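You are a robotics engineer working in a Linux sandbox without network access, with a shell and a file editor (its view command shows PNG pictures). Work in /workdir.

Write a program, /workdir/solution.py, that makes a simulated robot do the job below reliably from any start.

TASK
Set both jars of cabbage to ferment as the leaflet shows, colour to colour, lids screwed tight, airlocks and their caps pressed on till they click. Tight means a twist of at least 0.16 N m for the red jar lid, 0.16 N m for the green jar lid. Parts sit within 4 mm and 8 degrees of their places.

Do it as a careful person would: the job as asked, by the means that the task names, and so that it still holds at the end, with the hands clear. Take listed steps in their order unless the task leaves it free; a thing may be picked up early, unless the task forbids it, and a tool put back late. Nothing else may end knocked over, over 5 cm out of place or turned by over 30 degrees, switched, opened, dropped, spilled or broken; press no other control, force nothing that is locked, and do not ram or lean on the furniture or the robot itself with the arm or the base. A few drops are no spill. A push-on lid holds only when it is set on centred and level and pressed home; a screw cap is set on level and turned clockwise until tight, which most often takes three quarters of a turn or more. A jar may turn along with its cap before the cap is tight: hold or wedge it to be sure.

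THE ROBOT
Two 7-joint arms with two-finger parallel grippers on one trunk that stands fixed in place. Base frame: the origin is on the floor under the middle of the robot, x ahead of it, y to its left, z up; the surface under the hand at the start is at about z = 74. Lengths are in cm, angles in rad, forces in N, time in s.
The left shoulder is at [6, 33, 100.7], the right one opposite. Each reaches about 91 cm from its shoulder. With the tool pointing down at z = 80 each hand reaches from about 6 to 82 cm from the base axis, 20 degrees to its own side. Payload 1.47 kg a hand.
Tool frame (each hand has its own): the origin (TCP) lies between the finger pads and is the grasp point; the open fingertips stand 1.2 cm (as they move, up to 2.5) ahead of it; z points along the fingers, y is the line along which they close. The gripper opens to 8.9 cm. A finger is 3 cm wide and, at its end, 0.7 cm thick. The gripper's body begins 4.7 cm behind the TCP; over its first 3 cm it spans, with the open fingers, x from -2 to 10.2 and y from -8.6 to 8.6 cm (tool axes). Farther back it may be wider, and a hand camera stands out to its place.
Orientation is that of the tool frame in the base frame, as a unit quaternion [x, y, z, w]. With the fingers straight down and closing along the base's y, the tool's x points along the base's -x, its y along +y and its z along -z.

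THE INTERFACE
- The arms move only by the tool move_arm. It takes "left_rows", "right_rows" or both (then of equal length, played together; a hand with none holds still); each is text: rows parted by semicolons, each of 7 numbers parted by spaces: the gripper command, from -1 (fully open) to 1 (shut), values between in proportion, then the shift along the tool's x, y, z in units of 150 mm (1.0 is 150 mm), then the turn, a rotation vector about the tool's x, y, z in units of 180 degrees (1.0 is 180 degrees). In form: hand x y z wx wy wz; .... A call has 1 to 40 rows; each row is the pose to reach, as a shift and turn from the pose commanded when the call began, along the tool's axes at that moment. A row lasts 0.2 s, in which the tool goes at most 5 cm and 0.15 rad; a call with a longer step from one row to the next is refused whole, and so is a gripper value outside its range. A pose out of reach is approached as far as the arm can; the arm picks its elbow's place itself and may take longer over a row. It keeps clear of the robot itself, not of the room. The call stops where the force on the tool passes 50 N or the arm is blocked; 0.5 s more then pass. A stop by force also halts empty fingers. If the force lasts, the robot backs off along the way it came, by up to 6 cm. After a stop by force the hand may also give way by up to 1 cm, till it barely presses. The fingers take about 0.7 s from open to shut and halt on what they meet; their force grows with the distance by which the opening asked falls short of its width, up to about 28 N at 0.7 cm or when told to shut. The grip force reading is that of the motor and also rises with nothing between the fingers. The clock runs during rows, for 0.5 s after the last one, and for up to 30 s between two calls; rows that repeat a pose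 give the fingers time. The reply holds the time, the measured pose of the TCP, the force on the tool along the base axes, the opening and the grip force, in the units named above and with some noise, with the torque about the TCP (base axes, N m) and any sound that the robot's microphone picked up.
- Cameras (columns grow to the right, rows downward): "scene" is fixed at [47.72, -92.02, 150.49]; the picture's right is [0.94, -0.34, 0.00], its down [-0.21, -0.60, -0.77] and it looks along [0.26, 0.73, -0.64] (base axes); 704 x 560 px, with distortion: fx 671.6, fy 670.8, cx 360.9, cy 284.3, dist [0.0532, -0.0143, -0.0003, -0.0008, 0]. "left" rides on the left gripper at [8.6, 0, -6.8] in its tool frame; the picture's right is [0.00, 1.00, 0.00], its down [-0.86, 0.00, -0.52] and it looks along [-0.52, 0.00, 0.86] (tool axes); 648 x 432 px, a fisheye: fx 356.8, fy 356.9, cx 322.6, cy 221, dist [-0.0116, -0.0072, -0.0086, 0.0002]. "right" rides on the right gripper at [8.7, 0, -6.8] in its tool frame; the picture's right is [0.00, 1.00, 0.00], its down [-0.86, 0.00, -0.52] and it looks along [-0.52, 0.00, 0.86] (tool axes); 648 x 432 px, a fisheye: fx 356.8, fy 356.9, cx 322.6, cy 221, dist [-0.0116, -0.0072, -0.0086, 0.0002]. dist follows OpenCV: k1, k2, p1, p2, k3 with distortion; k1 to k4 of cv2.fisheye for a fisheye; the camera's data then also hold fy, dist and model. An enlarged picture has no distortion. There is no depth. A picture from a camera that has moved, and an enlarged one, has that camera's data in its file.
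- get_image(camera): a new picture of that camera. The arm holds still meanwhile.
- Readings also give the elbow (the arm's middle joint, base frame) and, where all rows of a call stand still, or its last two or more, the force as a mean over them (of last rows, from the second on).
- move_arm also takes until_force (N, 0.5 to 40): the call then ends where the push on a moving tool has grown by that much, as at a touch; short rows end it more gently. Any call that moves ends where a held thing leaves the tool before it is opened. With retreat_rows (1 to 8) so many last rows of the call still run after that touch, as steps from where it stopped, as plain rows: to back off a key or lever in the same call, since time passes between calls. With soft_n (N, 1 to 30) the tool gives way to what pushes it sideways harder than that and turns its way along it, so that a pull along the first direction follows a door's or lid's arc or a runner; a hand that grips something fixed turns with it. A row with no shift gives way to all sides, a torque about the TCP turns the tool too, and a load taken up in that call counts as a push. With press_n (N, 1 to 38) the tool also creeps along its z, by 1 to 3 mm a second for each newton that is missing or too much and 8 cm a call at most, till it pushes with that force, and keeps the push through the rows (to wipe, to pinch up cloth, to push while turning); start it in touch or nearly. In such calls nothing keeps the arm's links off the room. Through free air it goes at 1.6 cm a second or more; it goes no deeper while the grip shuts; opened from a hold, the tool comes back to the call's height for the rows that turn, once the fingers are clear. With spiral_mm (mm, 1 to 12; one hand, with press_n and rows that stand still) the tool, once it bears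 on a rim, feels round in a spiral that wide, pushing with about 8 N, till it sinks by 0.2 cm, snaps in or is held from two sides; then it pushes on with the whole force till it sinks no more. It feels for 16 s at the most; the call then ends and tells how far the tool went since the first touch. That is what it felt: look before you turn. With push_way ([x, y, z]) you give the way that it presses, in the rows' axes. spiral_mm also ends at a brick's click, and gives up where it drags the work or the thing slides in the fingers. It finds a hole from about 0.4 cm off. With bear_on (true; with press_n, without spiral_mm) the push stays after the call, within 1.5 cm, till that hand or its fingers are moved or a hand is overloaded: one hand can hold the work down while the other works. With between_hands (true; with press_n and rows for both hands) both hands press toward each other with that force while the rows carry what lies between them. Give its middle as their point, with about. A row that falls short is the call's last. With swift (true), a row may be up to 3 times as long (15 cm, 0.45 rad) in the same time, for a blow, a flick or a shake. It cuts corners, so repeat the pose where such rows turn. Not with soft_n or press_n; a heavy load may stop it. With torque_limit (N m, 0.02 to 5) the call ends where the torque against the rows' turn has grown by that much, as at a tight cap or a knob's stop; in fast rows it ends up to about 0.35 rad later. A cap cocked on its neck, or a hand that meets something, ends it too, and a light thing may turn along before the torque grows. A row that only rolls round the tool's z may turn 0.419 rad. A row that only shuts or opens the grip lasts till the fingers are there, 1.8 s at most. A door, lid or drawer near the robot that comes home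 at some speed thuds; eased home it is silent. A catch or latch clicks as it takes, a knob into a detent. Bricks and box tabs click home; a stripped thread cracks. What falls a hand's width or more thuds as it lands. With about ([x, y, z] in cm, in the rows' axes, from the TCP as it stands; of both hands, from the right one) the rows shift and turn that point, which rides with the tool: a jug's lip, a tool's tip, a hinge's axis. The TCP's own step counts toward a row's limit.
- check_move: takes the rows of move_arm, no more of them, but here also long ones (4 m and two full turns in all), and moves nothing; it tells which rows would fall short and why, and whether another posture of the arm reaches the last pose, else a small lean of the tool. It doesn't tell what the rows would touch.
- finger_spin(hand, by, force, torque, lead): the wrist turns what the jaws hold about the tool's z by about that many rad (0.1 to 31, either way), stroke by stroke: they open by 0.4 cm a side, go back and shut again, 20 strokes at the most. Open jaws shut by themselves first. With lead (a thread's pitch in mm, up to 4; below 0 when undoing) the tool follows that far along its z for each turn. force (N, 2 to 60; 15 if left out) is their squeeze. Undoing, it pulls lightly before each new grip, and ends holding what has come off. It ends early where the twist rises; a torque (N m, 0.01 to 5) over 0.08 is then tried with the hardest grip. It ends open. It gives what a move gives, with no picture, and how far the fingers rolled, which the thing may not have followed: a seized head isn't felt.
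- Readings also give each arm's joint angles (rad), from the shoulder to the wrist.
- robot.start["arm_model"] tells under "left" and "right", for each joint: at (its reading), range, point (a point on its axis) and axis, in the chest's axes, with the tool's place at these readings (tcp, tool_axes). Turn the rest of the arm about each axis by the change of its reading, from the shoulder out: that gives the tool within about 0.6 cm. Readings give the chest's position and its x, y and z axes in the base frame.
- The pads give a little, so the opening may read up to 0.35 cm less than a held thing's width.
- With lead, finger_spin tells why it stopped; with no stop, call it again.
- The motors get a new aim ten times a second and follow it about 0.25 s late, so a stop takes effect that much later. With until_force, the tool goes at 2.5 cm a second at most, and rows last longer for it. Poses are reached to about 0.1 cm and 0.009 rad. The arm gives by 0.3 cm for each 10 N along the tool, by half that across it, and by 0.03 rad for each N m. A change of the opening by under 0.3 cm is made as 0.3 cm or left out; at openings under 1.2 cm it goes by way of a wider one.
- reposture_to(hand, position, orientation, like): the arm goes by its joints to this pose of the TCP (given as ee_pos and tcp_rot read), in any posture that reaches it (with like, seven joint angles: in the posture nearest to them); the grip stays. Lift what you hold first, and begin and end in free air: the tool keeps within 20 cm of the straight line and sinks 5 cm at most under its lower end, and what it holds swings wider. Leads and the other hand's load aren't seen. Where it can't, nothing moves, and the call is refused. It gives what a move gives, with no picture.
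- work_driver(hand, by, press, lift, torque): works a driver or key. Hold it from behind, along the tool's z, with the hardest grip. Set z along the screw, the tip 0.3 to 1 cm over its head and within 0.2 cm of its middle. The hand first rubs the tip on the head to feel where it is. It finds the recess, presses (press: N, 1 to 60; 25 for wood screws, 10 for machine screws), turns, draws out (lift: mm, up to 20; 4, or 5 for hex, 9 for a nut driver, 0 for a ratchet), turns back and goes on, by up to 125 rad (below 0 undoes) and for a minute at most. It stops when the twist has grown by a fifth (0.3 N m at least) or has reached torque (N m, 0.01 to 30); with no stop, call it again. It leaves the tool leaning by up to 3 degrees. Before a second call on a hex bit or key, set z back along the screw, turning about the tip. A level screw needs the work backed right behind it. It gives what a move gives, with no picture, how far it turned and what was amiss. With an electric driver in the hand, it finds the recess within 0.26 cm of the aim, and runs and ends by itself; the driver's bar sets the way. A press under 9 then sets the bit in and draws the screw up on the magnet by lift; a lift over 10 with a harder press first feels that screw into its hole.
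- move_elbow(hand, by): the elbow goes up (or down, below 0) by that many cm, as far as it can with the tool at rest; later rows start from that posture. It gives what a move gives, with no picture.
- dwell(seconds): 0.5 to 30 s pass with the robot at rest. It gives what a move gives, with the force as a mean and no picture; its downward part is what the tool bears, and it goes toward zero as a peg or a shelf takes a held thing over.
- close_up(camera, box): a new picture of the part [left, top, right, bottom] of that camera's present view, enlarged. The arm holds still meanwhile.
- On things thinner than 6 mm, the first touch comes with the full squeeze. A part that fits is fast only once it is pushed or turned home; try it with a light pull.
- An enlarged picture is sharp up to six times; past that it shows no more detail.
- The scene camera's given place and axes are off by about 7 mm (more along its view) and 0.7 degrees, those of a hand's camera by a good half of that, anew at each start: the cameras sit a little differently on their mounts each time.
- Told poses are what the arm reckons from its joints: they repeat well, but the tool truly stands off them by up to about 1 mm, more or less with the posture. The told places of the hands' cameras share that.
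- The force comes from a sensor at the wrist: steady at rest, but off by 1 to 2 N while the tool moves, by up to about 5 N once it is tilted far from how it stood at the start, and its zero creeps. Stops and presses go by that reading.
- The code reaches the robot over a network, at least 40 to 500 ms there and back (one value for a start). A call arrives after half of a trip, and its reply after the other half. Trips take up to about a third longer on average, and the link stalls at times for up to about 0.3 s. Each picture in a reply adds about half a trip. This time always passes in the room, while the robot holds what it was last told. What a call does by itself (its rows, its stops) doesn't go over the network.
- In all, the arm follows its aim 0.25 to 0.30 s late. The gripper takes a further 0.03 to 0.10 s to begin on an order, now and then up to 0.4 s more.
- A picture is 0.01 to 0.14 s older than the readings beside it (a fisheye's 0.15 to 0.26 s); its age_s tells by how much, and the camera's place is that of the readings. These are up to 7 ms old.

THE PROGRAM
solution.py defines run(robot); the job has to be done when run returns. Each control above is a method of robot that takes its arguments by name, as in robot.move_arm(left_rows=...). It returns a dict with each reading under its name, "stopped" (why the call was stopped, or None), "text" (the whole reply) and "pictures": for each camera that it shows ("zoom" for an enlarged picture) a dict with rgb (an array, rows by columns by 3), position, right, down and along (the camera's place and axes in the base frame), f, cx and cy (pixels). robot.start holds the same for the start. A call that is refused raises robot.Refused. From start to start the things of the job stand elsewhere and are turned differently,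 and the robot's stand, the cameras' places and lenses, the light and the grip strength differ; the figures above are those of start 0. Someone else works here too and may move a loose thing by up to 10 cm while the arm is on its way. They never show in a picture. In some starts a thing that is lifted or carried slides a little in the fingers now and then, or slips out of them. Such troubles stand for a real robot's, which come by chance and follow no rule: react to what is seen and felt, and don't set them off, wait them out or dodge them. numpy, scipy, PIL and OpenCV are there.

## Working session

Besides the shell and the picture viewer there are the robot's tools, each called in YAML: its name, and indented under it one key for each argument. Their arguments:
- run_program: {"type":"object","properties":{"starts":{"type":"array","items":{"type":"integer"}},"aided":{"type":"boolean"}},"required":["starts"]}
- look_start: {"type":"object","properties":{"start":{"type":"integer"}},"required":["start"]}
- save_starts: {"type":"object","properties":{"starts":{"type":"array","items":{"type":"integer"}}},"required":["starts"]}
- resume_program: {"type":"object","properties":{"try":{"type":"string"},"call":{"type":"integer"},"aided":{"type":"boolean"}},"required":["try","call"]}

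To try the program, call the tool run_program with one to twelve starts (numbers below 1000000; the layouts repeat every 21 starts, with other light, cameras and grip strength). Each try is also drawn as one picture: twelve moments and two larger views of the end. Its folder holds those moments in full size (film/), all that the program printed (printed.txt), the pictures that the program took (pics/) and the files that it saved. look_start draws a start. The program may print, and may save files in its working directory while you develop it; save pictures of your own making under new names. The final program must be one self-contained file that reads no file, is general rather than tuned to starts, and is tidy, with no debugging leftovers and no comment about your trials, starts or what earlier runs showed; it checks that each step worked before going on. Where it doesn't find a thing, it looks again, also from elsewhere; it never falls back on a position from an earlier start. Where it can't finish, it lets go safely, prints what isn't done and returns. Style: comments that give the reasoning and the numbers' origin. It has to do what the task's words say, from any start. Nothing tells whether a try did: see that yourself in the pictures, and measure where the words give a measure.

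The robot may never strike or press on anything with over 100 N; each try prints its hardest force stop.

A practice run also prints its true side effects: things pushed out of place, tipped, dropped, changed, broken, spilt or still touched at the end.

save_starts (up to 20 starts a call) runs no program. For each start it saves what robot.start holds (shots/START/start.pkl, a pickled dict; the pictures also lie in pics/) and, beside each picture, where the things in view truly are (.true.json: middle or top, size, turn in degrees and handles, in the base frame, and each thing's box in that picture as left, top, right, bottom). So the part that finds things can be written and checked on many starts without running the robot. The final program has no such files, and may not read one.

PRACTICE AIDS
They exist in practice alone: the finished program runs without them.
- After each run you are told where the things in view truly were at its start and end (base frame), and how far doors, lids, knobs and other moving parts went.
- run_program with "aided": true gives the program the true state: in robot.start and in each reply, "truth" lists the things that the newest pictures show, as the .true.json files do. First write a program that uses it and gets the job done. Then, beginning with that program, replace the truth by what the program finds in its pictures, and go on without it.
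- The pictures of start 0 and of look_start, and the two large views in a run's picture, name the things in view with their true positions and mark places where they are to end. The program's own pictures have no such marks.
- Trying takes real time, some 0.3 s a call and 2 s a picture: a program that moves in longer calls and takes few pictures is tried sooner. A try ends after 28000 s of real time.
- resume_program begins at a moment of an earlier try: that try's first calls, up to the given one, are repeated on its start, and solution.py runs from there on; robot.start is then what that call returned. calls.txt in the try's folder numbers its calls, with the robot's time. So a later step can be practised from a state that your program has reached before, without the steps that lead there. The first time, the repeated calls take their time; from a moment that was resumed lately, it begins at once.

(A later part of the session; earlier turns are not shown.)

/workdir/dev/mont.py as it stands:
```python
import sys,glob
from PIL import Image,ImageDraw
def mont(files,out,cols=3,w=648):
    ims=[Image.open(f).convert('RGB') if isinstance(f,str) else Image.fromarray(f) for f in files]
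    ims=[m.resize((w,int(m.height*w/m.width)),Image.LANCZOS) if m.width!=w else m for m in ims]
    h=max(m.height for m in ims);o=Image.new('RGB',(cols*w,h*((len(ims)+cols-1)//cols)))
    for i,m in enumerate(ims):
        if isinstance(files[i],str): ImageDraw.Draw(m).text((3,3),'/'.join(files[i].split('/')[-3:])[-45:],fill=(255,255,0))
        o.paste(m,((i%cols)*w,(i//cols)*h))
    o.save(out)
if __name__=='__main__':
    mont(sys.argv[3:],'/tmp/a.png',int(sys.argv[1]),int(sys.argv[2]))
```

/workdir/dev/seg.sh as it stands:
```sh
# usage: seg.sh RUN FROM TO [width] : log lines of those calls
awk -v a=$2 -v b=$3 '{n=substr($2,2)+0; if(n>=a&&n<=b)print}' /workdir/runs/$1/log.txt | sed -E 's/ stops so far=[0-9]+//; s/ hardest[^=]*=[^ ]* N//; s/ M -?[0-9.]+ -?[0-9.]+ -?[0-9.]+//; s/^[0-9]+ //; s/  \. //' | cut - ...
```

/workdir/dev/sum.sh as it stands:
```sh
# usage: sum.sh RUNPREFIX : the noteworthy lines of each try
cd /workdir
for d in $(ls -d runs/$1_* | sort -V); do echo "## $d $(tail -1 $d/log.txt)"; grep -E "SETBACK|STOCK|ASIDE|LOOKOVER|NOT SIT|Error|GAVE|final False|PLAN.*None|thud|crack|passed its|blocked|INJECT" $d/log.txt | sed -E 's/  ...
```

run_program:
  starts: [42,51,52,53,54,55,56,57,58,59,60,61]
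  aided: true

```text
start 42: the program ran to its end; ended at 770 s after 422 calls; force stops 0; side effects: none; picture: runs/020_start42/film.png
truly, at the start (base frame, cm): jar stand middle [63.5, -9.0, 75.6], turned -90.0 degrees; red cabbage jar middle [52.3, 14.6, 82.4], turned -35.0 degrees; glass weight middle [48.2, 0.1, 75.5], turned 88.0 degrees; airlock float middle [65.0, 22.8, 77.5], turned -90.0 degrees; white cabbage jar middle [54.3, -44.6, 82.4], turned 178.0 degrees; glass weight middle [62.4, -33.8, 77.1], turned 91.0 degrees; airlock float middle [64.5, -38.5, 77.5], turned -90.0 degrees; red jar lid middle [74.5, -9.8, 75.3], turned -156.0 degrees; red airlock middle [45.8, 28.9, 75.6], turned 105.0 degrees; red airlock cap middle [71.7, -38.3, 76.3], turned -12.0 degrees; green jar lid middle [51.8, -19.2, 75.3], turned 50.0 degrees; green airlock middle [88.8, -54.3, 75.6], turned -128.0 degrees; green airlock cap middle [61.5, 29.0, 76.3], turned 1.0 degrees; fermenting set left board middle [64.0, 22.8, 74.8], turned -90.0 degrees; fermenting set right board middle [63.5, -38.5, 74.8], turned -90.0 degrees
truly, at the end (base frame, cm): jar stand middle [63.5, -9.0, 75.6], turned -90.0 degrees; red cabbage jar middle [63.6, -2.8, 82.0], turned -91.0 degrees; glass weight middle [63.6, -2.9, 87.0], turned 44.0 degrees; white cabbage jar middle [63.6, -15.2, 82.0], turned -91.0 degrees; glass weight middle [63.5, -15.1, 87.0], turned 117.0 degrees; red jar lid middle [63.6, -2.8, 88.8], turned -139.0 degrees; red airlock middle [63.6, -2.8, 92.6], turned 80.0 degrees; red airlock cap middle [63.6, -2.8, 95.8], turned -1.0 degrees; green jar lid middle [63.6, -15.2, 88.8], turned 84.0 degrees; green airlock middle [63.6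, -15.2, 92.6], turned -150.0 degrees; green airlock cap middle [63.6, -15.2, 95.8], turned -59.0 degrees
Both jars are set up.

start 51: the program ran to its end; ended at 903 s after 431 calls; force stops 0; side effects: none; picture: runs/020_start51/film.png
truly, at the start (base frame, cm): jar stand middle [64.2, -7.6, 75.6], turned -90.0 degrees; red cabbage jar middle [52.4, -1.2, 80.8], turned 116.0 degrees; glass weight middle [76.9, 34.7, 76.4], turned -171.0 degrees; airlock float middle [64.5, 20.5, 77.5], turned -90.0 degrees; white cabbage jar middle [76.1, 0.9, 80.8], turned -95.0 degrees; glass weight middle [76.1, -35.2, 76.4], turned -15.0 degrees; airlock float middle [60.5, -36.2, 77.5], turned -91.0 degrees; red jar lid middle [48.4, -33.7, 76.9], turned -70.0 degrees; red airlock middle [46.2, 28.1, 75.6], turned 83.0 degrees; red airlock cap middle [58.1, -28.8, 76.3], turned 132.0 degrees; green jar lid middle [53.6, -14.2, 75.3], turned 2.0 degrees; green airlock middle [60.6, -56.9, 75.6], turned -150.0 degrees; green airlock cap middle [60.3, 35.9, 74.7], turned -15.0 degrees; fermenting set right board middle [59.5, -36.2, 74.8], turned -91.0 degrees; fermenting set left board middle [63.5, 20.5, 74.8], turned -90.0 degrees
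truly, at the end (base frame, cm): jar stand middle [64.0, -7.6, 75.6], turned -92.0 degrees; red cabbage jar middle [64.2, -1.4, 82.0], turned 87.0 degrees; glass weight middle [63.9, -13.8, 87.0], turned -169.0 degrees; white cabbage jar middle [63.9, -13.8, 82.0], turned -92.0 degrees; glass weight middle [64.3, -1.4, 87.0], turned -32.0 degrees; red jar lid middle [64.2, -1.4, 88.8], turned -113.0 degrees; red airlock middle [64.2, -1.4, 92.6], turned 84.0 degrees; red airlock cap middle [64.2, -1.4, 95.8], turned -102.0 degrees; green jar lid middle [63.9, -13.8, 88.8], turned -27.0 degrees; green airlock middle [63.9, -13.8, 92.6], turned -67.0 degrees; green airlock cap middle [63.9, -13.8, 95.8], turned -100.0 degrees
Both jars are set up.

start 52: the program ran to its end; ended at 853 s after 416 calls; force stops 0; side effects: none; picture: runs/020_start52/film.png
truly, at the start (base frame, cm): jar stand middle [63.7, 6.6, 75.6], turned -81.0 degrees; red cabbage jar middle [71.0, 59.1, 77.0], turned -176.0 degrees; glass weight middle [73.4, 31.6, 77.1], turned 125.0 degrees; airlock float middle [61.9, 35.9, 77.5], turned -88.0 degrees; white cabbage jar middle [70.0, -12.7, 82.4], turned -15.0 degrees; glass weight middle [45.6, 0.3, 75.5], turned -134.0 degrees; airlock float middle [64.5, -23.5, 77.5], turned -90.0 degrees; red jar lid middle [50.8, -14.0, 76.9], turned 61.0 degrees; red airlock middle [81.0, 39.2, 75.6], turned -108.0 degrees; red airlock cap middle [76.9, -39.5, 74.7], turned 47.0 degrees; green jar lid middle [46.8, 33.6, 76.9], turned 66.0 degrees; green airlock middle [45.9, -30.8, 75.8], turned -149.0 degrees; green airlock cap middle [44.9, 17.5, 74.7], turned -126.0 degrees; fermenting set left board middle [60.9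, 35.9, 74.8], turned -88.0 degrees; fermenting set right board middle [63.5, -23.5, 74.8], turned -90.0 degrees
truly, at the end (base frame, cm): jar stand middle [63.7, 6.6, 75.6], turned -82.0 degrees; red cabbage jar middle [62.8, 12.7, 82.0], turned 97.0 degrees; glass weight middle [64.6, 0.3, 87.0], turned 124.0 degrees; white cabbage jar middle [64.6, 0.4, 82.0], turned -82.0 degrees; glass weight middle [62.9, 12.8, 87.0], turned -97.0 degrees; red jar lid middle [62.8, 12.7, 88.8], turned 110.0 degrees; green jar lid middle [64.6, 0.4, 88.8], turned -9.0 degrees; green airlock middle [64.6, 0.4, 92.6], turned -74.0 degrees; green airlock cap middle [64.6, 0.4, 95.8], turned -133.0 degrees
Setback: the weight has moved.
Both jars are set up.

start 53: the program ran to its end; ended at 956 s after 471 calls; force stops 0; side effects: none; picture: runs/020_start53/film.png
truly, at the start (base frame, cm): jar stand middle [65.8, -10.3, 75.6], turned -94.0 degrees; red cabbage jar middle [58.2, 44.7, 77.5], turned 1.0 degrees; glass weight middle [57.2, 8.5, 77.1], turned 41.0 degrees; airlock float middle [62.1, 20.3, 77.5], turned -90.0 degrees; white cabbage jar middle [72.0, -63.3, 77.5], turned -6.0 degrees; glass weight middle [57.0, -52.3, 77.1], turned 37.0 degrees; airlock float middle [60.8, -40.3, 77.5], turned -87.0 degrees; red jar lid middle [69.0, -33.2, 76.9], turned -51.0 degrees; red airlock middle [82.7, 26.0, 75.6], turned -58.0 degrees; red airlock cap middle [47.6, -18.4, 74.7], turned 19.0 degrees; green jar lid middle [45.6, 9.6, 76.4], turned -148.0 degrees; green airlock middle [64.7, -60.5, 75.6], turned 93.0 degrees; green airlock cap middle [43.8, 24.3, 74.7], turned -79.0 degrees; fermenting set left board middle [61.1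, 20.3, 74.8], turned -90.0 degrees; fermenting set right board middle [59.8, -40.3, 74.8], turned -87.0 degrees
truly, at the end (base frame, cm): jar stand middle [65.8, -10.3, 75.6], turned -95.0 degrees; red cabbage jar middle [66.3, -4.1, 82.0], turned 86.0 degrees; glass weight middle [66.3, -4.1, 87.0], turned 26.0 degrees; white cabbage jar middle [65.3, -16.5, 82.0], turned 84.0 degrees; glass weight middle [65.2, -16.6, 87.0], turned 37.0 degrees; red jar lid middle [66.3, -4.1, 88.8], turned -26.0 degrees; red airlock middle [66.3, -4.1, 92.6], turned -144.0 degrees; red airlock cap middle [66.3, -4.1, 95.8], turned 18.0 degrees; green jar lid middle [65.3, -16.5, 88.8], turned -178.0 degrees; green airlock middle [65.3, -16.5, 92.6], turned 148.0 degrees; green airlock cap middle [43.8, 24.3, 74.7], turned -79.0 degrees; fermenting set leaflet middle [95.3, -8.3, 87.3], turned -101.0 degrees; fermenting set right board middle [59.8, -40.3, 74.8], turned -87.0 degrees; fermenting set left board middle [61.1, 20.3, 74.8], turned -90.0 degrees
Setback: there is no way to take the green cap.
Setback: there is no way to take the green cap.
Setback: there is no way to take the green cap.
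Setback: there is no way to take the green cap.
Setback: there is no way to take the green cap.
Setback: there is no way to take the green cap.

start 54: the program ran to its end; ended at 801 s after 368 calls; force stops 0; side effects: none; picture: runs/020_start54/film.png
truly, at the start (base frame, cm): jar stand middle [65.3, -4.9, 75.6], turned -86.0 degrees; red cabbage jar middle [69.3, 34.6, 82.4], turned -144.0 degrees; glass weight middle [48.1, 3.6, 75.5], turned 162.0 degrees; airlock float middle [61.2, 27.6, 77.5], turned -89.0 degrees; white cabbage jar middle [60.5, -41.1, 82.4], turned 157.0 degrees; glass weight middle [73.2, -48.9, 76.4], turned 161.0 degrees; airlock float middle [63.2, -34.1, 77.5], turned -93.0 degrees; red jar lid middle [43.9, -38.0, 75.3], turned 61.0 degrees; red airlock middle [54.4, 10.5, 75.6], turned -101.0 degrees; red airlock cap middle [76.0, -19.7, 74.7], turned -38.0 degrees; green jar lid middle [50.2, -7.9, 75.3], turned -115.0 degrees; green airlock middle [70.9, -41.4, 78.1], turned -93.0 degrees; green airlock cap middle [57.0, 20.9, 76.3], turned 83.0 degrees; fermenting set right board middle [62.2, -34.0, 74.8], turned -93.0 degrees; fermenting set left board middle [60.2, 27.6, 74.8], turned -89.0 degrees
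truly, at the end (base frame, cm): jar stand middle [65.3, -4.9, 75.6], turned -86.0 degrees; red cabbage jar middle [64.9, 1.3, 82.0], turned -87.0 degrees; glass weight middle [65.0, 1.3, 87.0], turned 153.0 degrees; white cabbage jar middle [65.8, -11.1, 82.0], turned -87.0 degrees; glass weight middle [65.9, -11.1, 87.0], turned -133.0 degrees; red jar lid middle [64.9, 1.3, 88.8], turned 97.0 degrees; red airlock middle [64.9, 1.3, 92.6], turned -34.0 degrees; green jar lid middle [65.8, -11.1, 88.8], turned -122.0 degrees; green airlock middle [65.8, -11.1, 92.6], turned -62.0 degrees; green airlock cap middle [65.8, -11.1, 95.8], turned 46.0 degrees
Both jars are set up.

start 55: the program ran to its end; ended at 741 s after 385 calls; force stops 0; side effects: none; picture: runs/020_start55/film.png
truly, at the start (base frame, cm): jar stand middle [67.5, -16.0, 75.6], turned -86.0 degrees; red cabbage jar middle [60.7, 38.0, 77.0], turned 101.0 degrees; glass weight middle [56.5, 16.6, 77.1], turned 87.0 degrees; airlock float middle [64.5, 15.5, 77.5], turned -90.0 degrees; white cabbage jar middle [60.0, -52.1, 82.4], turned -101.0 degrees; glass weight middle [51.6, -54.5, 77.1], turned 94.0 degrees; airlock float middle [64.5, -43.5, 77.5], turned -90.0 degrees; red jar lid middle [49.1, -35.0, 76.9], turned -7.0 degrees; red airlock middle [73.0, 35.5, 75.6], turned 101.0 degrees; red airlock cap middle [72.6, -54.0, 76.3], turned 29.0 degrees; green jar lid middle [80.1, 19.4, 76.3], turned 144.0 degrees; green airlock middle [45.1, -44.8, 75.6], turned 126.0 degrees; green airlock cap middle [49.7, -10.4, 74.7], turned -169.0 degrees; fermenting set left board middle [63.5, 15.5, 74.8], turned -90.0 degrees; fermenting set right board middle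 [63.5, -43.5, 74.8], turned -90.0 degrees
truly, at the end (base frame, cm): jar stand middle [67.5, -16.3, 75.6], turned -87.0 degrees; red cabbage jar middle [67.2, -10.2, 82.0], turned -87.0 degrees; glass weight middle [67.1, -10.2, 87.0], turned 44.0 degrees; airlock float middle [67.1, -10.0, 93.1], turned -103.0 degrees; white cabbage jar middle [67.8, -22.5, 82.0], turned -88.0 degrees; glass weight middle [67.8, -22.5, 87.0], turned 167.0 degrees; red jar lid middle [67.2, -10.2, 88.8], turned 61.0 degrees; red airlock middle [67.2, -10.2, 92.6], turned 71.0 degrees; red airlock cap middle [67.2, -10.2, 95.8], turned 37.0 degrees; green jar lid middle [67.8, -22.5, 88.8], turned 135.0 degrees; green airlock middle [67.8, -22.5, 92.6], turned -75.0 degrees; green airlock cap middle [67.8, -22.5, 95.8], turned 108.0 degrees
Both jars are set up.

start 56: the program ran to its end; ended at 795 s after 396 calls; force stops 0; side effects: none; picture: runs/020_start56/film.png
truly, at the start (base frame, cm): jar stand middle [64.6, 6.6, 75.6], turned -83.0 degrees; red cabbage jar middle [72.7, 28.6, 82.4], turned 7.0 degrees; glass weight middle [53.6, 9.2, 75.5], turned 95.0 degrees; airlock float middle [64.3, 39.3, 77.5], turned -91.0 degrees; white cabbage jar middle [86.2, -23.5, 77.0], turned 3.0 degrees; glass weight middle [59.5, -30.2, 77.1], turned -106.0 degrees; airlock float middle [62.3, -22.4, 77.5], turned -90.0 degrees; red jar lid middle [48.6, -17.7, 76.9], turned -167.0 degrees; red airlock middle [75.1, 19.7, 75.6], turned 88.0 degrees; red airlock cap middle [61.4, -37.2, 74.7], turned 27.0 degrees; green jar lid middle [64.7, 27.2, 76.9], turned -3.0 degrees; green airlock middle [77.3, -40.4, 75.6], turned 89.0 degrees; green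 airlock cap middle [49.0, 18.1, 74.7], turned 16.0 degrees; fermenting set right board middle [61.3, -22.4, 74.8], turned -90.0 degrees; fermenting set left board middle [63.3, 39.3, 74.8], turned -91.0 degrees
truly, at the end (base frame, cm): jar stand middle [64.5, 6.5, 75.6], turned -83.0 degrees; red cabbage jar middle [63.8, 12.6, 82.0], turned -84.0 degrees; glass weight middle [63.7, 12.7, 87.0], turned 126.0 degrees; white cabbage jar middle [65.3, 0.4, 82.0], turned 96.0 degrees; glass weight middle [65.3, 0.4, 87.0], turned -130.0 degrees; red jar lid middle [63.8, 12.6, 88.8], turned -113.0 degrees; red airlock middle [63.8, 12.6, 92.6], turned 72.0 degrees; red airlock cap middle [63.8, 12.6, 95.8], turned 155.0 degrees; green jar lid middle [65.3, 0.4, 88.8], turned -28.0 degrees; green airlock middle [65.3, 0.4, 92.6], turned -74.0 degrees; green airlock cap middle [65.3, 0.4, 95.8], turned -20.0 degrees
Both jars are set up.

start 57: the program ran to its end; ended at 913 s after 435 calls; force stops 0; side effects: none; picture: runs/020_start57/film.png
truly, at the start (base frame, cm): jar stand middle [62.5, -12.3, 75.6], turned -103.0 degrees; red cabbage jar middle [50.1, 11.8, 82.4], turned 55.0 degrees; glass weight middle [44.8, 1.6, 75.5], turned 140.0 degrees; airlock float middle [63.3, 19.9, 77.5], turned -92.0 degrees; white cabbage jar middle [85.1, -38.9, 77.0], turned -95.0 degrees; glass weight middle [74.7, -27.3, 76.3], turned -175.0 degrees; airlock float middle [62.1, -41.3, 77.5], turned -94.0 degrees; red jar lid middle [61.5, -55.4, 76.4], turned 51.0 degrees; red airlock middle [86.0, 25.9, 75.6], turned 166.0 degrees; red airlock cap middle [54.7, -31.6, 76.3], turned -64.0 degrees; green jar lid middle [62.1, 30.2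, 76.9], turned -71.0 degrees; green airlock middle [87.4, -55.5, 75.6], turned -4.0 degrees; green airlock cap middle [44.4, -6.8, 74.7], turned -54.0 degrees; fermenting set right board middle [61.1, -41.2, 74.8], turned -94.0 degrees; fermenting set left board middle [62.3, 19.9, 74.8], turned -92.0 degrees
truly, at the end (base frame, cm): jar stand middle [62.2, -12.3, 75.6], turned -107.0 degrees; red cabbage jar middle [64.1, -6.4, 82.0], turned 73.0 degrees; glass weight middle [64.1, -6.5, 87.0], turned 151.0 degrees; airlock float middle [63.9, -6.2, 93.1], turned -135.0 degrees; white cabbage jar middle [60.4, -18.1, 82.0], turned -106.0 degrees; glass weight middle [60.5, -18.0, 87.0], turned -166.0 degrees; red jar lid middle [64.1, -6.4, 88.8], turned 56.0 degrees; red airlock middle [64.1, -6.4, 92.6], turned 80.0 degrees; red airlock cap middle [64.1, -6.4, 95.8], turned 41.0 degrees; green jar lid middle [60.4, -18.1, 88.8], turned -121.0 degrees; green airlock middle [60.4, -18.1, 92.6], turned -11.0 degrees; green airlock cap middle [60.4, -18.1, 95.8], turned -66.0 degrees
Both jars are set up.

start 58: the program ran to its end; ended at 857 s after 445 calls; force stops 0; side effects: none; picture: runs/020_start58/film.png
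truly, at the start (base frame, cm): jar stand middle [65.5, -0.5, 75.6], turned -92.0 degrees; red cabbage jar middle [50.1, 42.7, 82.4], turned 91.0 degrees; glass weight middle [73.1, 30.0, 77.1], turned 80.0 degrees; airlock float middle [62.0, 30.2, 77.5], turned -92.0 degrees; white cabbage jar middle [62.8, -52.3, 78.1], turned 7.0 degrees; glass weight middle [69.0, -18.6, 77.1], turned -6.0 degrees; airlock float middle [64.8, -29.4, 77.5], turned -87.0 degrees; red jar lid middle [49.6, 2.0, 75.3], turned 107.0 degrees; red airlock middle [80.3, 42.1, 75.6], turned -97.0 degrees; red airlock cap middle [49.5, -42.4, 75.7], turned -9.0 degrees; green jar lid middle [54.8, 24.2, 76.9], turned -21.0 degrees; green airlock middle [85.2, -25.0, 75.6], turned 95.0 degrees; green airlock cap middle [65.3, 44.4, 75.5], turned 74.0 degrees; fermenting set right board middle [63.8, -29.5, 74.8], turned -87.0 degrees
truly, at the end (base frame, cm): jar stand middle [65.6, -0.6, 75.6], turned -92.0 degrees; red cabbage jar middle [65.8, 5.6, 82.0], turned 87.0 degrees; glass weight middle [65.3, -6.7, 87.0], turned -19.0 degrees; white cabbage jar middle [65.3, -6.7, 82.0], turned 87.0 degrees; glass weight middle [65.7, 5.6, 87.0], turned 28.0 degrees; red jar lid middle [65.8, 5.6, 88.8], turned 118.0 degrees; red airlock cap middle [65.8, 5.6, 95.8], turned 120.0 degrees; green jar lid middle [65.3, -6.7, 88.8], turned -6.0 degrees; green airlock middle [65.3, -6.7, 92.6], turned -148.0 degrees; green airlock cap middle [65.3, -6.7, 95.8], turned -26.0 degrees
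Setback: the red airlock has moved.
Both jars are set up.

start 59: the program ran to its end; ended at 1064 s after 456 calls; force stops 0; side effects: none; picture: runs/020_start59/film.png
truly, at the start (base frame, cm): jar stand middle [64.8, -3.0, 75.6], turned -93.0 degrees; red cabbage jar middle [70.5, 41.9, 80.8], turned 129.0 degrees; glass weight middle [76.6, 11.1, 76.4], turned -97.0 degrees; airlock float middle [65.1, 25.6, 77.5], turned -91.0 degrees; white cabbage jar middle [64.4, -47.0, 82.4], turned -104.0 degrees; glass weight middle [67.4, -28.4, 77.1], turned 15.0 degrees; airlock float middle [63.7, -34.5, 77.5], turned -86.0 degrees; red jar lid middle [46.3, -35.1, 76.4], turned -109.0 degrees; red airlock middle [46.4, 29.4, 75.6], turned -79.0 degrees; red airlock cap middle [49.8, -12.4, 74.7], turned 42.0 degrees; green jar lid middle [52.5, -1.8, 75.3], turned 132.0 degrees; green airlock middle [76.6, -8.9, 75.6], turned -44.0 degrees; green airlock cap middle [50.1, 38.9, 75.7], turned 160.0 degrees; fermenting set right board middle [62.7, -34.6, 74.8], turned -86.0 degrees; fermenting set left board middle [64.1, 25.6, 74.8], turned -91.0 degrees
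truly, at the end (base frame, cm): jar stand middle [64.8, -3.0, 75.6], turned -94.0 degrees; red cabbage jar middle [65.2, 3.1, 82.0], turned 85.0 degrees; glass weight middle [65.2, 3.1, 87.0], turned 146.0 degrees; white cabbage jar middle [64.3, -9.3, 82.0], turned -95.0 degrees; glass weight middle [64.4, -9.3, 87.0], turned 25.0 degrees; red jar lid middle [65.2, 3.1, 88.8], turned 32.0 degrees; red airlock middle [65.2, 3.1, 92.6], turned 110.0 degrees; red airlock cap middle [65.2, 3.1, 95.8], turned 44.0 degrees; green jar lid middle [64.3, -9.3, 88.8], turned 100.0 degrees; green airlock middle [64.3, -9.3, 92.6], turned -165.0 degrees; green airlock cap middle [64.3, -9.3, 95.8], turned 32.0 degrees
Both jars are set up.

start 60: the program ran to its end; ended at 1573 s after 796 calls; force stops 0; side effects: none; picture: runs/020_start60/film.png
truly, at the start (base frame, cm): jar stand middle [65.8, -4.5, 75.6], turned -110.0 degrees; red cabbage jar middle [67.8, 45.9, 80.8], turned -31.0 degrees; glass weight middle [51.1, -4.7, 75.5], turned 109.0 degrees; airlock float middle [64.2, 28.9, 77.5], turned -91.0 degrees; white cabbage jar middle [90.3, -42.7, 77.5], turned -92.0 degrees; glass weight middle [45.1, -24.8, 75.5], turned -60.0 degrees; airlock float middle [64.7, -34.5, 77.5], turned -91.0 degrees; red jar lid middle [54.4, -30.5, 76.9], turned 100.0 degrees; red airlock middle [72.3, 35.8, 78.1], turned -91.0 degrees; red airlock cap middle [70.6, -31.8, 76.3], turned -162.0 degrees; green jar lid middle [48.5, 8.5, 75.3], turned 17.0 degrees; green airlock middle [65.9, -49.2, 75.6], turned -83.0 degrees; green airlock cap middle [69.7, 25.4, 76.3], turned 21.0 degrees; fermenting set left board middle [63.2, 28.9, 74.8],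 turned -91.0 degrees; fermenting set right board middle [63.7, -34.5, 74.8], turned -91.0 degrees
truly, at the end (base frame, cm): jar stand middle [65.9, -4.5, 75.6], turned -111.0 degrees; red cabbage jar middle [68.0, 1.2, 82.0], turned -111.0 degrees; glass weight middle [68.0, 1.3, 87.0], turned 142.0 degrees; airlock float middle [68.0, 1.5, 93.1], turned -77.0 degrees; white cabbage jar middle [63.7, -10.4, 82.0], turned 69.0 degrees; glass weight middle [63.7, -10.5, 87.0], turned 23.0 degrees; airlock float middle [63.7, -10.4, 93.1], turned -57.0 degrees; red jar lid middle [68.0, 1.2, 88.8], turned 66.0 degrees; red airlock middle [68.0, 1.2, 92.6], turned -125.0 degrees; red airlock cap middle [68.0, 1.2, 95.9], turned -127.0 degrees; green jar lid middle [63.7, -10.4, 88.8], turned 1.0 degrees; green airlock middle [63.7, -10.4, 92.6], turned 142.0 degrees; green airlock cap middle [69.7, 25.4, 76.3], turned 21.0 degrees
Setback: the red cap did not click.
Setback: the red airlock is not where it was.
Setback: the float is nowhere to be seen.
Setback: there is no way to take the float.

start 61: the program ran to its end; ended at 828 s after 424 calls; force stops 0; side effects: none; picture: runs/020_start61/film.png
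truly, at the start (base frame, cm): jar stand middle [63.5, 4.9, 75.6], turned -87.0 degrees; red cabbage jar middle [60.1, 46.6, 82.4], turned -162.0 degrees; glass weight middle [52.5, 28.2, 77.1], turned -122.0 degrees; airlock float middle [62.2, 34.2, 77.5], turned -95.0 degrees; white cabbage jar middle [58.3, -27.5, 82.4], turned -180.0 degrees; glass weight middle [47.2, -22.0, 76.5], turned 109.0 degrees; airlock float middle [64.5, -23.5, 77.5], turned -90.0 degrees; red jar lid middle [60.6, -39.9, 75.3], turned -47.0 degrees; red airlock middle [83.8, 42.8, 75.6], turned 79.0 degrees; red airlock cap middle [45.1, -14.6, 74.7], turned -5.0 degrees; green jar lid middle [46.7, 46.6, 76.3], turned 112.0 degrees; green airlock middle [76.5, -1.4, 75.6], turned 17.0 degrees; green airlock cap middle [74.9, 32.9, 76.3], turned -97.0 degrees; fermenting set left board middle [61.2, 34.3, 74.8], turned -95.0 degrees; fermenting set right board middle [63.5, -23.5, 74.8], turned -90.0 degrees
truly, at the end (base frame, cm): jar stand middle [63.5, 4.7, 75.6], turned -88.0 degrees; red cabbage jar middle [63.3, 10.9, 82.0], turned 91.0 degrees; glass weight middle [63.3, 10.8, 87.0], turned 179.0 degrees; white cabbage jar middle [63.8, -1.5, 82.0], turned -89.0 degrees; glass weight middle [63.8, -1.6, 87.0], turned 138.0 degrees; red jar lid middle [63.3, 10.9, 88.8], turned 53.0 degrees; red airlock middle [63.3, 10.9, 92.6], turned -66.0 degrees; red airlock cap middle [63.3, 10.9, 95.8], turned 5.0 degrees; green jar lid middle [63.8, -1.5, 88.8], turned -64.0 degrees; green airlock middle [63.8, -1.5, 92.6], turned -146.0 degrees; green airlock cap middle [63.8, -1.5, 95.8], turned -151.0 degrees
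Both jars are set up.
```

```bash
cd /workdir; bash dev/sum.sh 020 | grep -v "final False" | uniq | cut -c1-110 | head -50; grep -v '  \. ' runs/020_start53/log.txt | sed -n '/STEP cap green/,$p' | head -5| cut -c1-130;  sed -n '/STEP cap red/,$p' runs/020_start60/log.txt | head -1
```

```text
## runs/020_start42 770 c422 END cpu 76
67 c31 ==== ASIDE red lid
## runs/020_start51 903 c431 END cpu 88
## runs/020_start52 853 c416 END cpu 86
248 c107 SETBACK the weight has moved
## runs/020_start53 956 c471 END cpu 104
74 c31 STOCK green lid at 65.2 -60.2 75.4 t122 err 19.57 -69.75 -1.01 t25
74 c31 STOCK green airlock at 44.2 23.8 75.7 t49 err -20.46 84.33 0.06 t90
74 c31 STOCK green cap at 86.2 -20.8 77.7 t12 err 42.45 -45.06 2.95 t0
901 c441 PLAN green cap None
901 c441 SETBACK there is no way to take the green cap
912 c446 PLAN green cap None
912 c446 SETBACK there is no way to take the green cap
926 c455 PLAN green cap None
926 c455 SETBACK there is no way to take the green cap
932 c459 PLAN green cap None
932 c459 SETBACK there is no way to take the green cap
939 c463 PLAN green cap None
939 c463 SETBACK there is no way to take the green cap
947 c467 PLAN green cap None
947 c467 SETBACK there is no way to take the green cap
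956 c471 PLAN green cap None
956 c471 SETBACK there is no way to take the green cap
956 c471 GAVE UP
## runs/020_start54 800 c368 END cpu 79
## runs/020_start55 741 c383 END cpu 86
## runs/020_start56 795 c394 END cpu 83
## runs/020_start57 913 c435 END cpu 96
## runs/020_start58 857 c444 END cpu 97
529 c242 SETBACK the red airlock has moved
## runs/020_start59 1064 c454 END cpu 87
83 c31 ==== ASIDE green airlock
## runs/020_start60 1573 c796 END cpu 128
70 c31 STOCK red airlock at 72.3 35.8 77.5 t0 err 0.03 0.04 -0.56 t0
788 c395 SETBACK the red cap did not click
836 c424 SETBACK the red airlock is not where it was
848 c432 ==== LOOKOVER red
861 c441 NOT SITTING float
885 c457 NOT SITTING float
907 c471 NOT SITTING float
1116 c576 SETBACK the float is nowhere to be seen
1356 c690 PLAN float None
1356 c690 SETBACK there is no way to take the float
1573 c796 SETBACK the float is nowhere to be seen
1573 c796 GAVE UP
cap red:3 probes; 
## runs/020_start61 828 c423 END cpu 89
70 c31 ==== ASIDE green airlock
891 c435 ==== STEP cap green
901 c441 locate green cap 0.49 d -0.1 -0.2 -0.3 at 86.1 -20.9 77.4 t29 err 42.33 -45.23 2.69 t0
901 c441 PLAN green cap None
901 c441 SETBACK there is no way to take the green cap
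901 c441 ==== STEP cap green
725 c361 ==== STEP cap red
```

```bash
cd /workdir; bash dev/seg.sh 020_start60 366 424 120
```

```text
c366 locate red cap 0.85 d -0.1 0.0 0.0 at 70.5 -32.0 76.3 t0 err -0.09 -0.15 0.02 t0
c366 PLAN red cap right tilt 15 hold 15 w3.8 open 5.4 final True cost 0.4
c367 r move 69.62 -33.82 87.70 F 0.1 0.6 0.1 w 5.43
c368 r repo 69.63 -31.27 82.21 F -0.4 -0.5 -0.4 w 5.43
c369 grasp red cap 0.85 n35 d 0.05 -0.02 0.10 r0.0 at 70.6 -32.0 76.4 t0 err -0.04 -0.17 0.12 t0
c370 r move 70.27 -31.83 78.60 F -0.5 -0.3 -0.3 w 5.43 un=6
c371 r move 70.28 -31.75 78.61 F -0.5 -0.1 -0.4 w 3.8
c372 r move 70.34 -31.78 81.58 F -0.2 -0.3 -0.6 w 3.8
c373 r repo 65.79 -3.06 105.86 F -0.1 0.1 -0.3 w 3.8
c374 r repo 65.77 -3.10 99.88 F -0.1 0.3 -0.3 w 3.8
c376 r move 65.79 5.29 102.01 F 0.0 0.1 -0.3 w 3.8
c377 sight_base red airlock 0.19 n75 d 0.25 -0.04 0.04 r0.4 at 68.2 1.1 92.6 t0 err 0.21 -0.09 -0.02 t0
c379 measure_hold red cap 0.83 n26 d -0.01 -0.14 0.06 r0.2 at 66.0 5.2 99.8 t0 err -0.09 -0.12 0.08 t0
c380 r move 67.91 1.26 99.86 F -0.1 0.3 -0.4 w 3.8
c381 r move 67.97 1.24 99.40 F -0.3 0.1 -0.8 w 3.8
c382 r move 68.00 1.23 99.16 F 0.2 0.2 0.2 w 3.8 un=3 stopped=FORCE
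c383 r move 68.01 1.20 99.15 F -0.2 0.3 2.5 w 3.8
c384 r move 68.00 1.24 98.51 F 0.9 0.0 0.5 w 3.8 un=8 stopped=FORCE
c385 r move 68.04 1.25 98.51 F 0.8 0.2 0.5 w 3.8 un=14 stopped=FORCE
c386 r move 67.99 1.19 98.42 F -0.1 0.4 -0.5 w 5.4
c387 r move 67.28 1.19 101.02 F 0.1 0.1 -0.7 w 5.4
c388 r move 69.01 1.29 100.53 F -0.1 0.2 -0.4 w 5.4
c389 r move 69.03 1.28 100.54 F -0.2 0.2 -0.5 w 2.39
c390 r move 69.18 1.55 99.77 F -0.6 0.8 1.6 w 2.28 un=28 stopped=FORCE
c391 r move 69.12 1.42 100.35 F -0.5 0.3 -0.5 w 2.39
c392 r move 69.55 1.71 99.58 F 0.1 0.3 2.5 w 2.03 un=39 stopped=FORCE
c393 r move 69.11 1.33 100.26 F -0.3 0.3 -0.4 w 2.36
c394 r move 69.03 1.39 100.24 F -0.2 0.1 -0.7 w 4.48
c395 r move 68.36 1.22 103.13 F -0.6 0.3 -0.9 w 4.48
c395 SETBACK the red cap did not click
c395 ==== STEP cap red
c396 r repo 37.76 -36.14 114.41 F -0.3 0.3 0.0 w 4.48
c397 l repo 62.01 1.26 105.85 F 0.2 -1.2 -0.3 w 3.84
c399 l repo 65.80 5.17 106.62 F 0.3 -0.2 -0.3 w 3.84
c400 sits red cap 0.66 n72 d -0.20 0.03 0.20 r1.1 at 68.0 1.1 95.9 t0 err 0.01 -0.06 0.02 t0
c400 PLAN red cap right tilt 15 hold 15 w3.8 open 5.4 final True cost 0.1
c401 l repo 37.65 36.25 114.39 F 0.1 -1.1 0.0 w 3.84
c402 r move 37.75 -36.14 114.41 F -0.3 0.3 -0.1 w 5.36
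c403 r repo 67.00 0.64 101.53 F -0.2 0.4 -0.3 w 5.36
c404 grasp red cap 0.69 n35 d -0.04 -0.01 0.16 r0.0 at 68.0 1.1 95.9 t0 err -0.03 -0.07 -0.02 t0
c405 r move 67.84 0.93 98.09 F 0.0 0.4 -0.4 w 5.36 un=6
c406 r move 67.82 0.97 98.08 F -0.4 1.0 -0.4 w 3.8
c407 r move 67.83 0.99 98.89 F -0.5 0.8 -0.7 w 3.8 un=3
c408 r move 67.82 0.91 101.82 F 0.2 0.4 -0.4 w 3.8
c409 r move 66.03 -1.02 101.90 F -0.1 0.4 -0.7 w 3.8
c411 r move 64.02 7.04 99.89 F -0.1 0.5 -0.5 w 3.8
c412 sight_base red airlock 0.28 n66 d -0.22 0.28 -0.10 r3.7 at 68.0 1.4 92.4 t0 err -0.01 0.19 -0.16 t0
c414 measure_hold red cap 0.85 n25 d 0.01 -0.08 0.23 r0.2 at 64.2 7.1 97.8 t0 err -0.07 -0.04 0.13 t0
c415 r move 67.83 1.38 99.83 F -0.2 0.4 -0.6 w 3.8
c416 r move 67.76 1.28 99.26 F 0.0 0.4 -0.4 w 3.8
c417 r move 67.78 1.36 99.03 F -0.1 0.6 0.4 w 3.8 un=3 stopped=FORCE
c418 r move 67.78 1.36 99.02 F 0.7 0.3 3.0 w 3.8
c419 r move 67.78 1.37 99.02 F 0.5 0.3 0.4 w 3.8 un=8 stopped=FORCE
c420 r move 67.70 1.27 99.24 F 0.0 0.5 -0.6 w 3.8
c421 r move 67.71 -2.57 101.57 F 0.0 0.8 -0.4 w 3.8
c423 r move 63.86 3.30 99.78 F 0.2 0.4 -0.4 w 3.8
c424 sight_base red airlock 0.15 n73 d 0.20 0.35 -0.00 r1.5 at 68.2 1.7 92.5 t0 err 0.20 0.54 -0.06 t0
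c424 SETBACK the red airlock is not where it was
```

```bash
cd /workdir; grep -v '  \. ' runs/020_start53/log.txt | grep "locate green \(lid\|airl\|cap\)" | cut -c1-130; python3 dev/mont.py 6 240 $(ls runs/020_start53/o*locate_cap.jpg | sed -n 3,8p) $(ls runs/020_start60/o*sight_base_airlock.jpg | tail -2) $(ls runs/020_start60/o*sits_cap.jpg | tail -2) $(ls runs/020_start60/o*measure_hold_cap.jpg | tail -2)
```

```text
447 c202 locate green lid 0.50 d 0.1 0.1 0.2 at 65.3 -60.0 75.6 t121 err 19.65 -69.61 -0.79 t25
455 c206 locate green lid 0.47 d 0.0 -0.1 0.2 at 65.3 -60.5 75.6 t119 err 19.66 -70.09 -0.81 t25
512 c234 locate green lid 0.76 d 0.1 -0.0 -0.1 at 45.6 9.7 76.4 t24 err -0.03 0.06 -0.04 t25
640 c289 locate green airlock 0.49 d -0.1 0.3 0.1 at 44.1 24.1 75.8 t36 err -20.48 84.38 0.19 t90
648 c293 locate green airlock 0.23 d -0.2 0.0 -0.2 at 43.9 24.1 75.4 t25 err -20.69 84.38 -0.16 t90
702 c322 locate green airlock 0.92 d 0.0 0.0 -0.0 at 64.4 -60.3 75.6 t90 err -0.15 -0.04 -0.00 t90
901 c441 locate green cap 0.49 d -0.1 -0.2 -0.3 at 86.1 -20.9 77.4 t29 err 42.33 -45.23 2.69 t0
912 c446 locate green cap 0.58 d 0.1 -0.2 0.2 at 86.2 -21.1 77.6 t45 err 42.41 -45.42 2.93 t0
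919 c451 locate green cap 0.36 d -0.4 0.2 0.4 at 85.8 -20.9 78.1 t60 err 42.00 -45.17 3.36 t0
926 c455 locate green cap 0.51 d 0.8 -0.2 -0.4 at 85.5 -20.7 78.1 t94 err 41.66 -44.98 3.42 t0
932 c459 locate green cap 0.72 d 0.4 0.2 -0.7 at 85.9 -20.5 77.4 t84 err 42.09 -44.78 2.72 t0
939 c463 locate green cap 0.59 d -0.5 -0.5 0.7 at 85.4 -21.0 78.1 t63 err 41.63 -45.29 3.44 t0
947 c467 locate green cap 0.63 d 0.2 1.1 -0.3 at 85.7 -19.9 77.8 t72 err 41.85 -44.16 3.09 t0
956 c471 locate green cap 0.60 d 0.7 -1.3 -0.1 at 86.4 -21.1 77.6 t63 err 42.56 -45.44 2.95 t0
```

View /tmp/a.png

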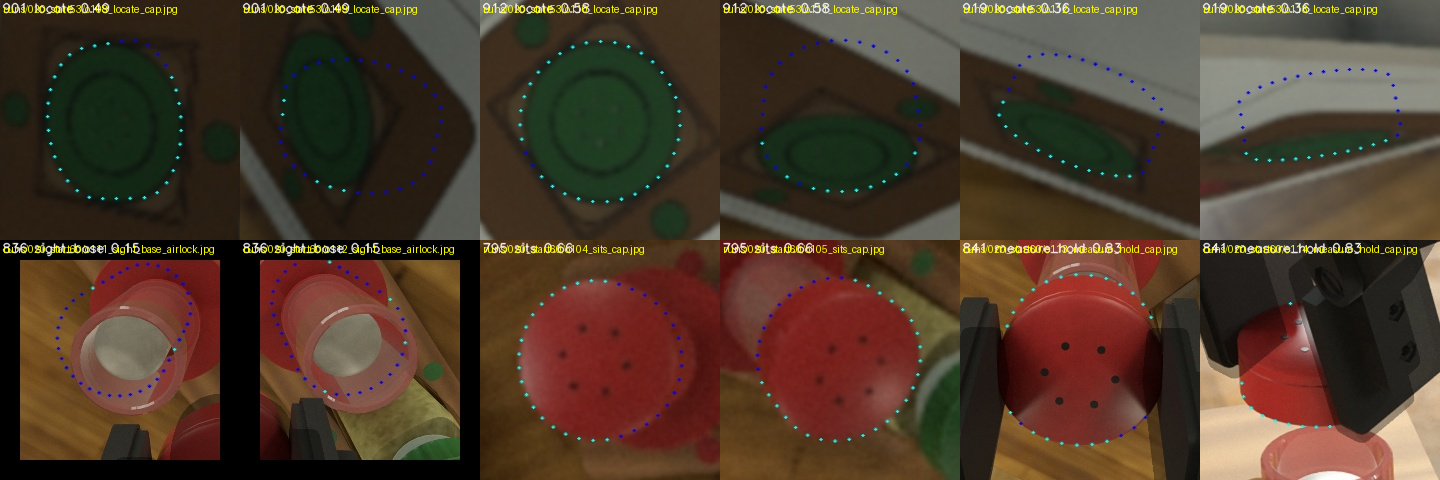

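```bash
cd /workdir; ls; wc -l src/*.py
```

```text
backup
data
dev
pics
runs
shots
solution.py
src
start0
  216 src/a_geometry.py
   55 src/b_calibrate.py
  106 src/c_shapes.py
  173 src/d_vision.py
  141 src/e_search.py
  100 src/f_world.py
  197 src/g_plan.py
  285 src/h_hand.py
  106 src/i_eyes.py
  396 src/j_job.py
 1775 total
```

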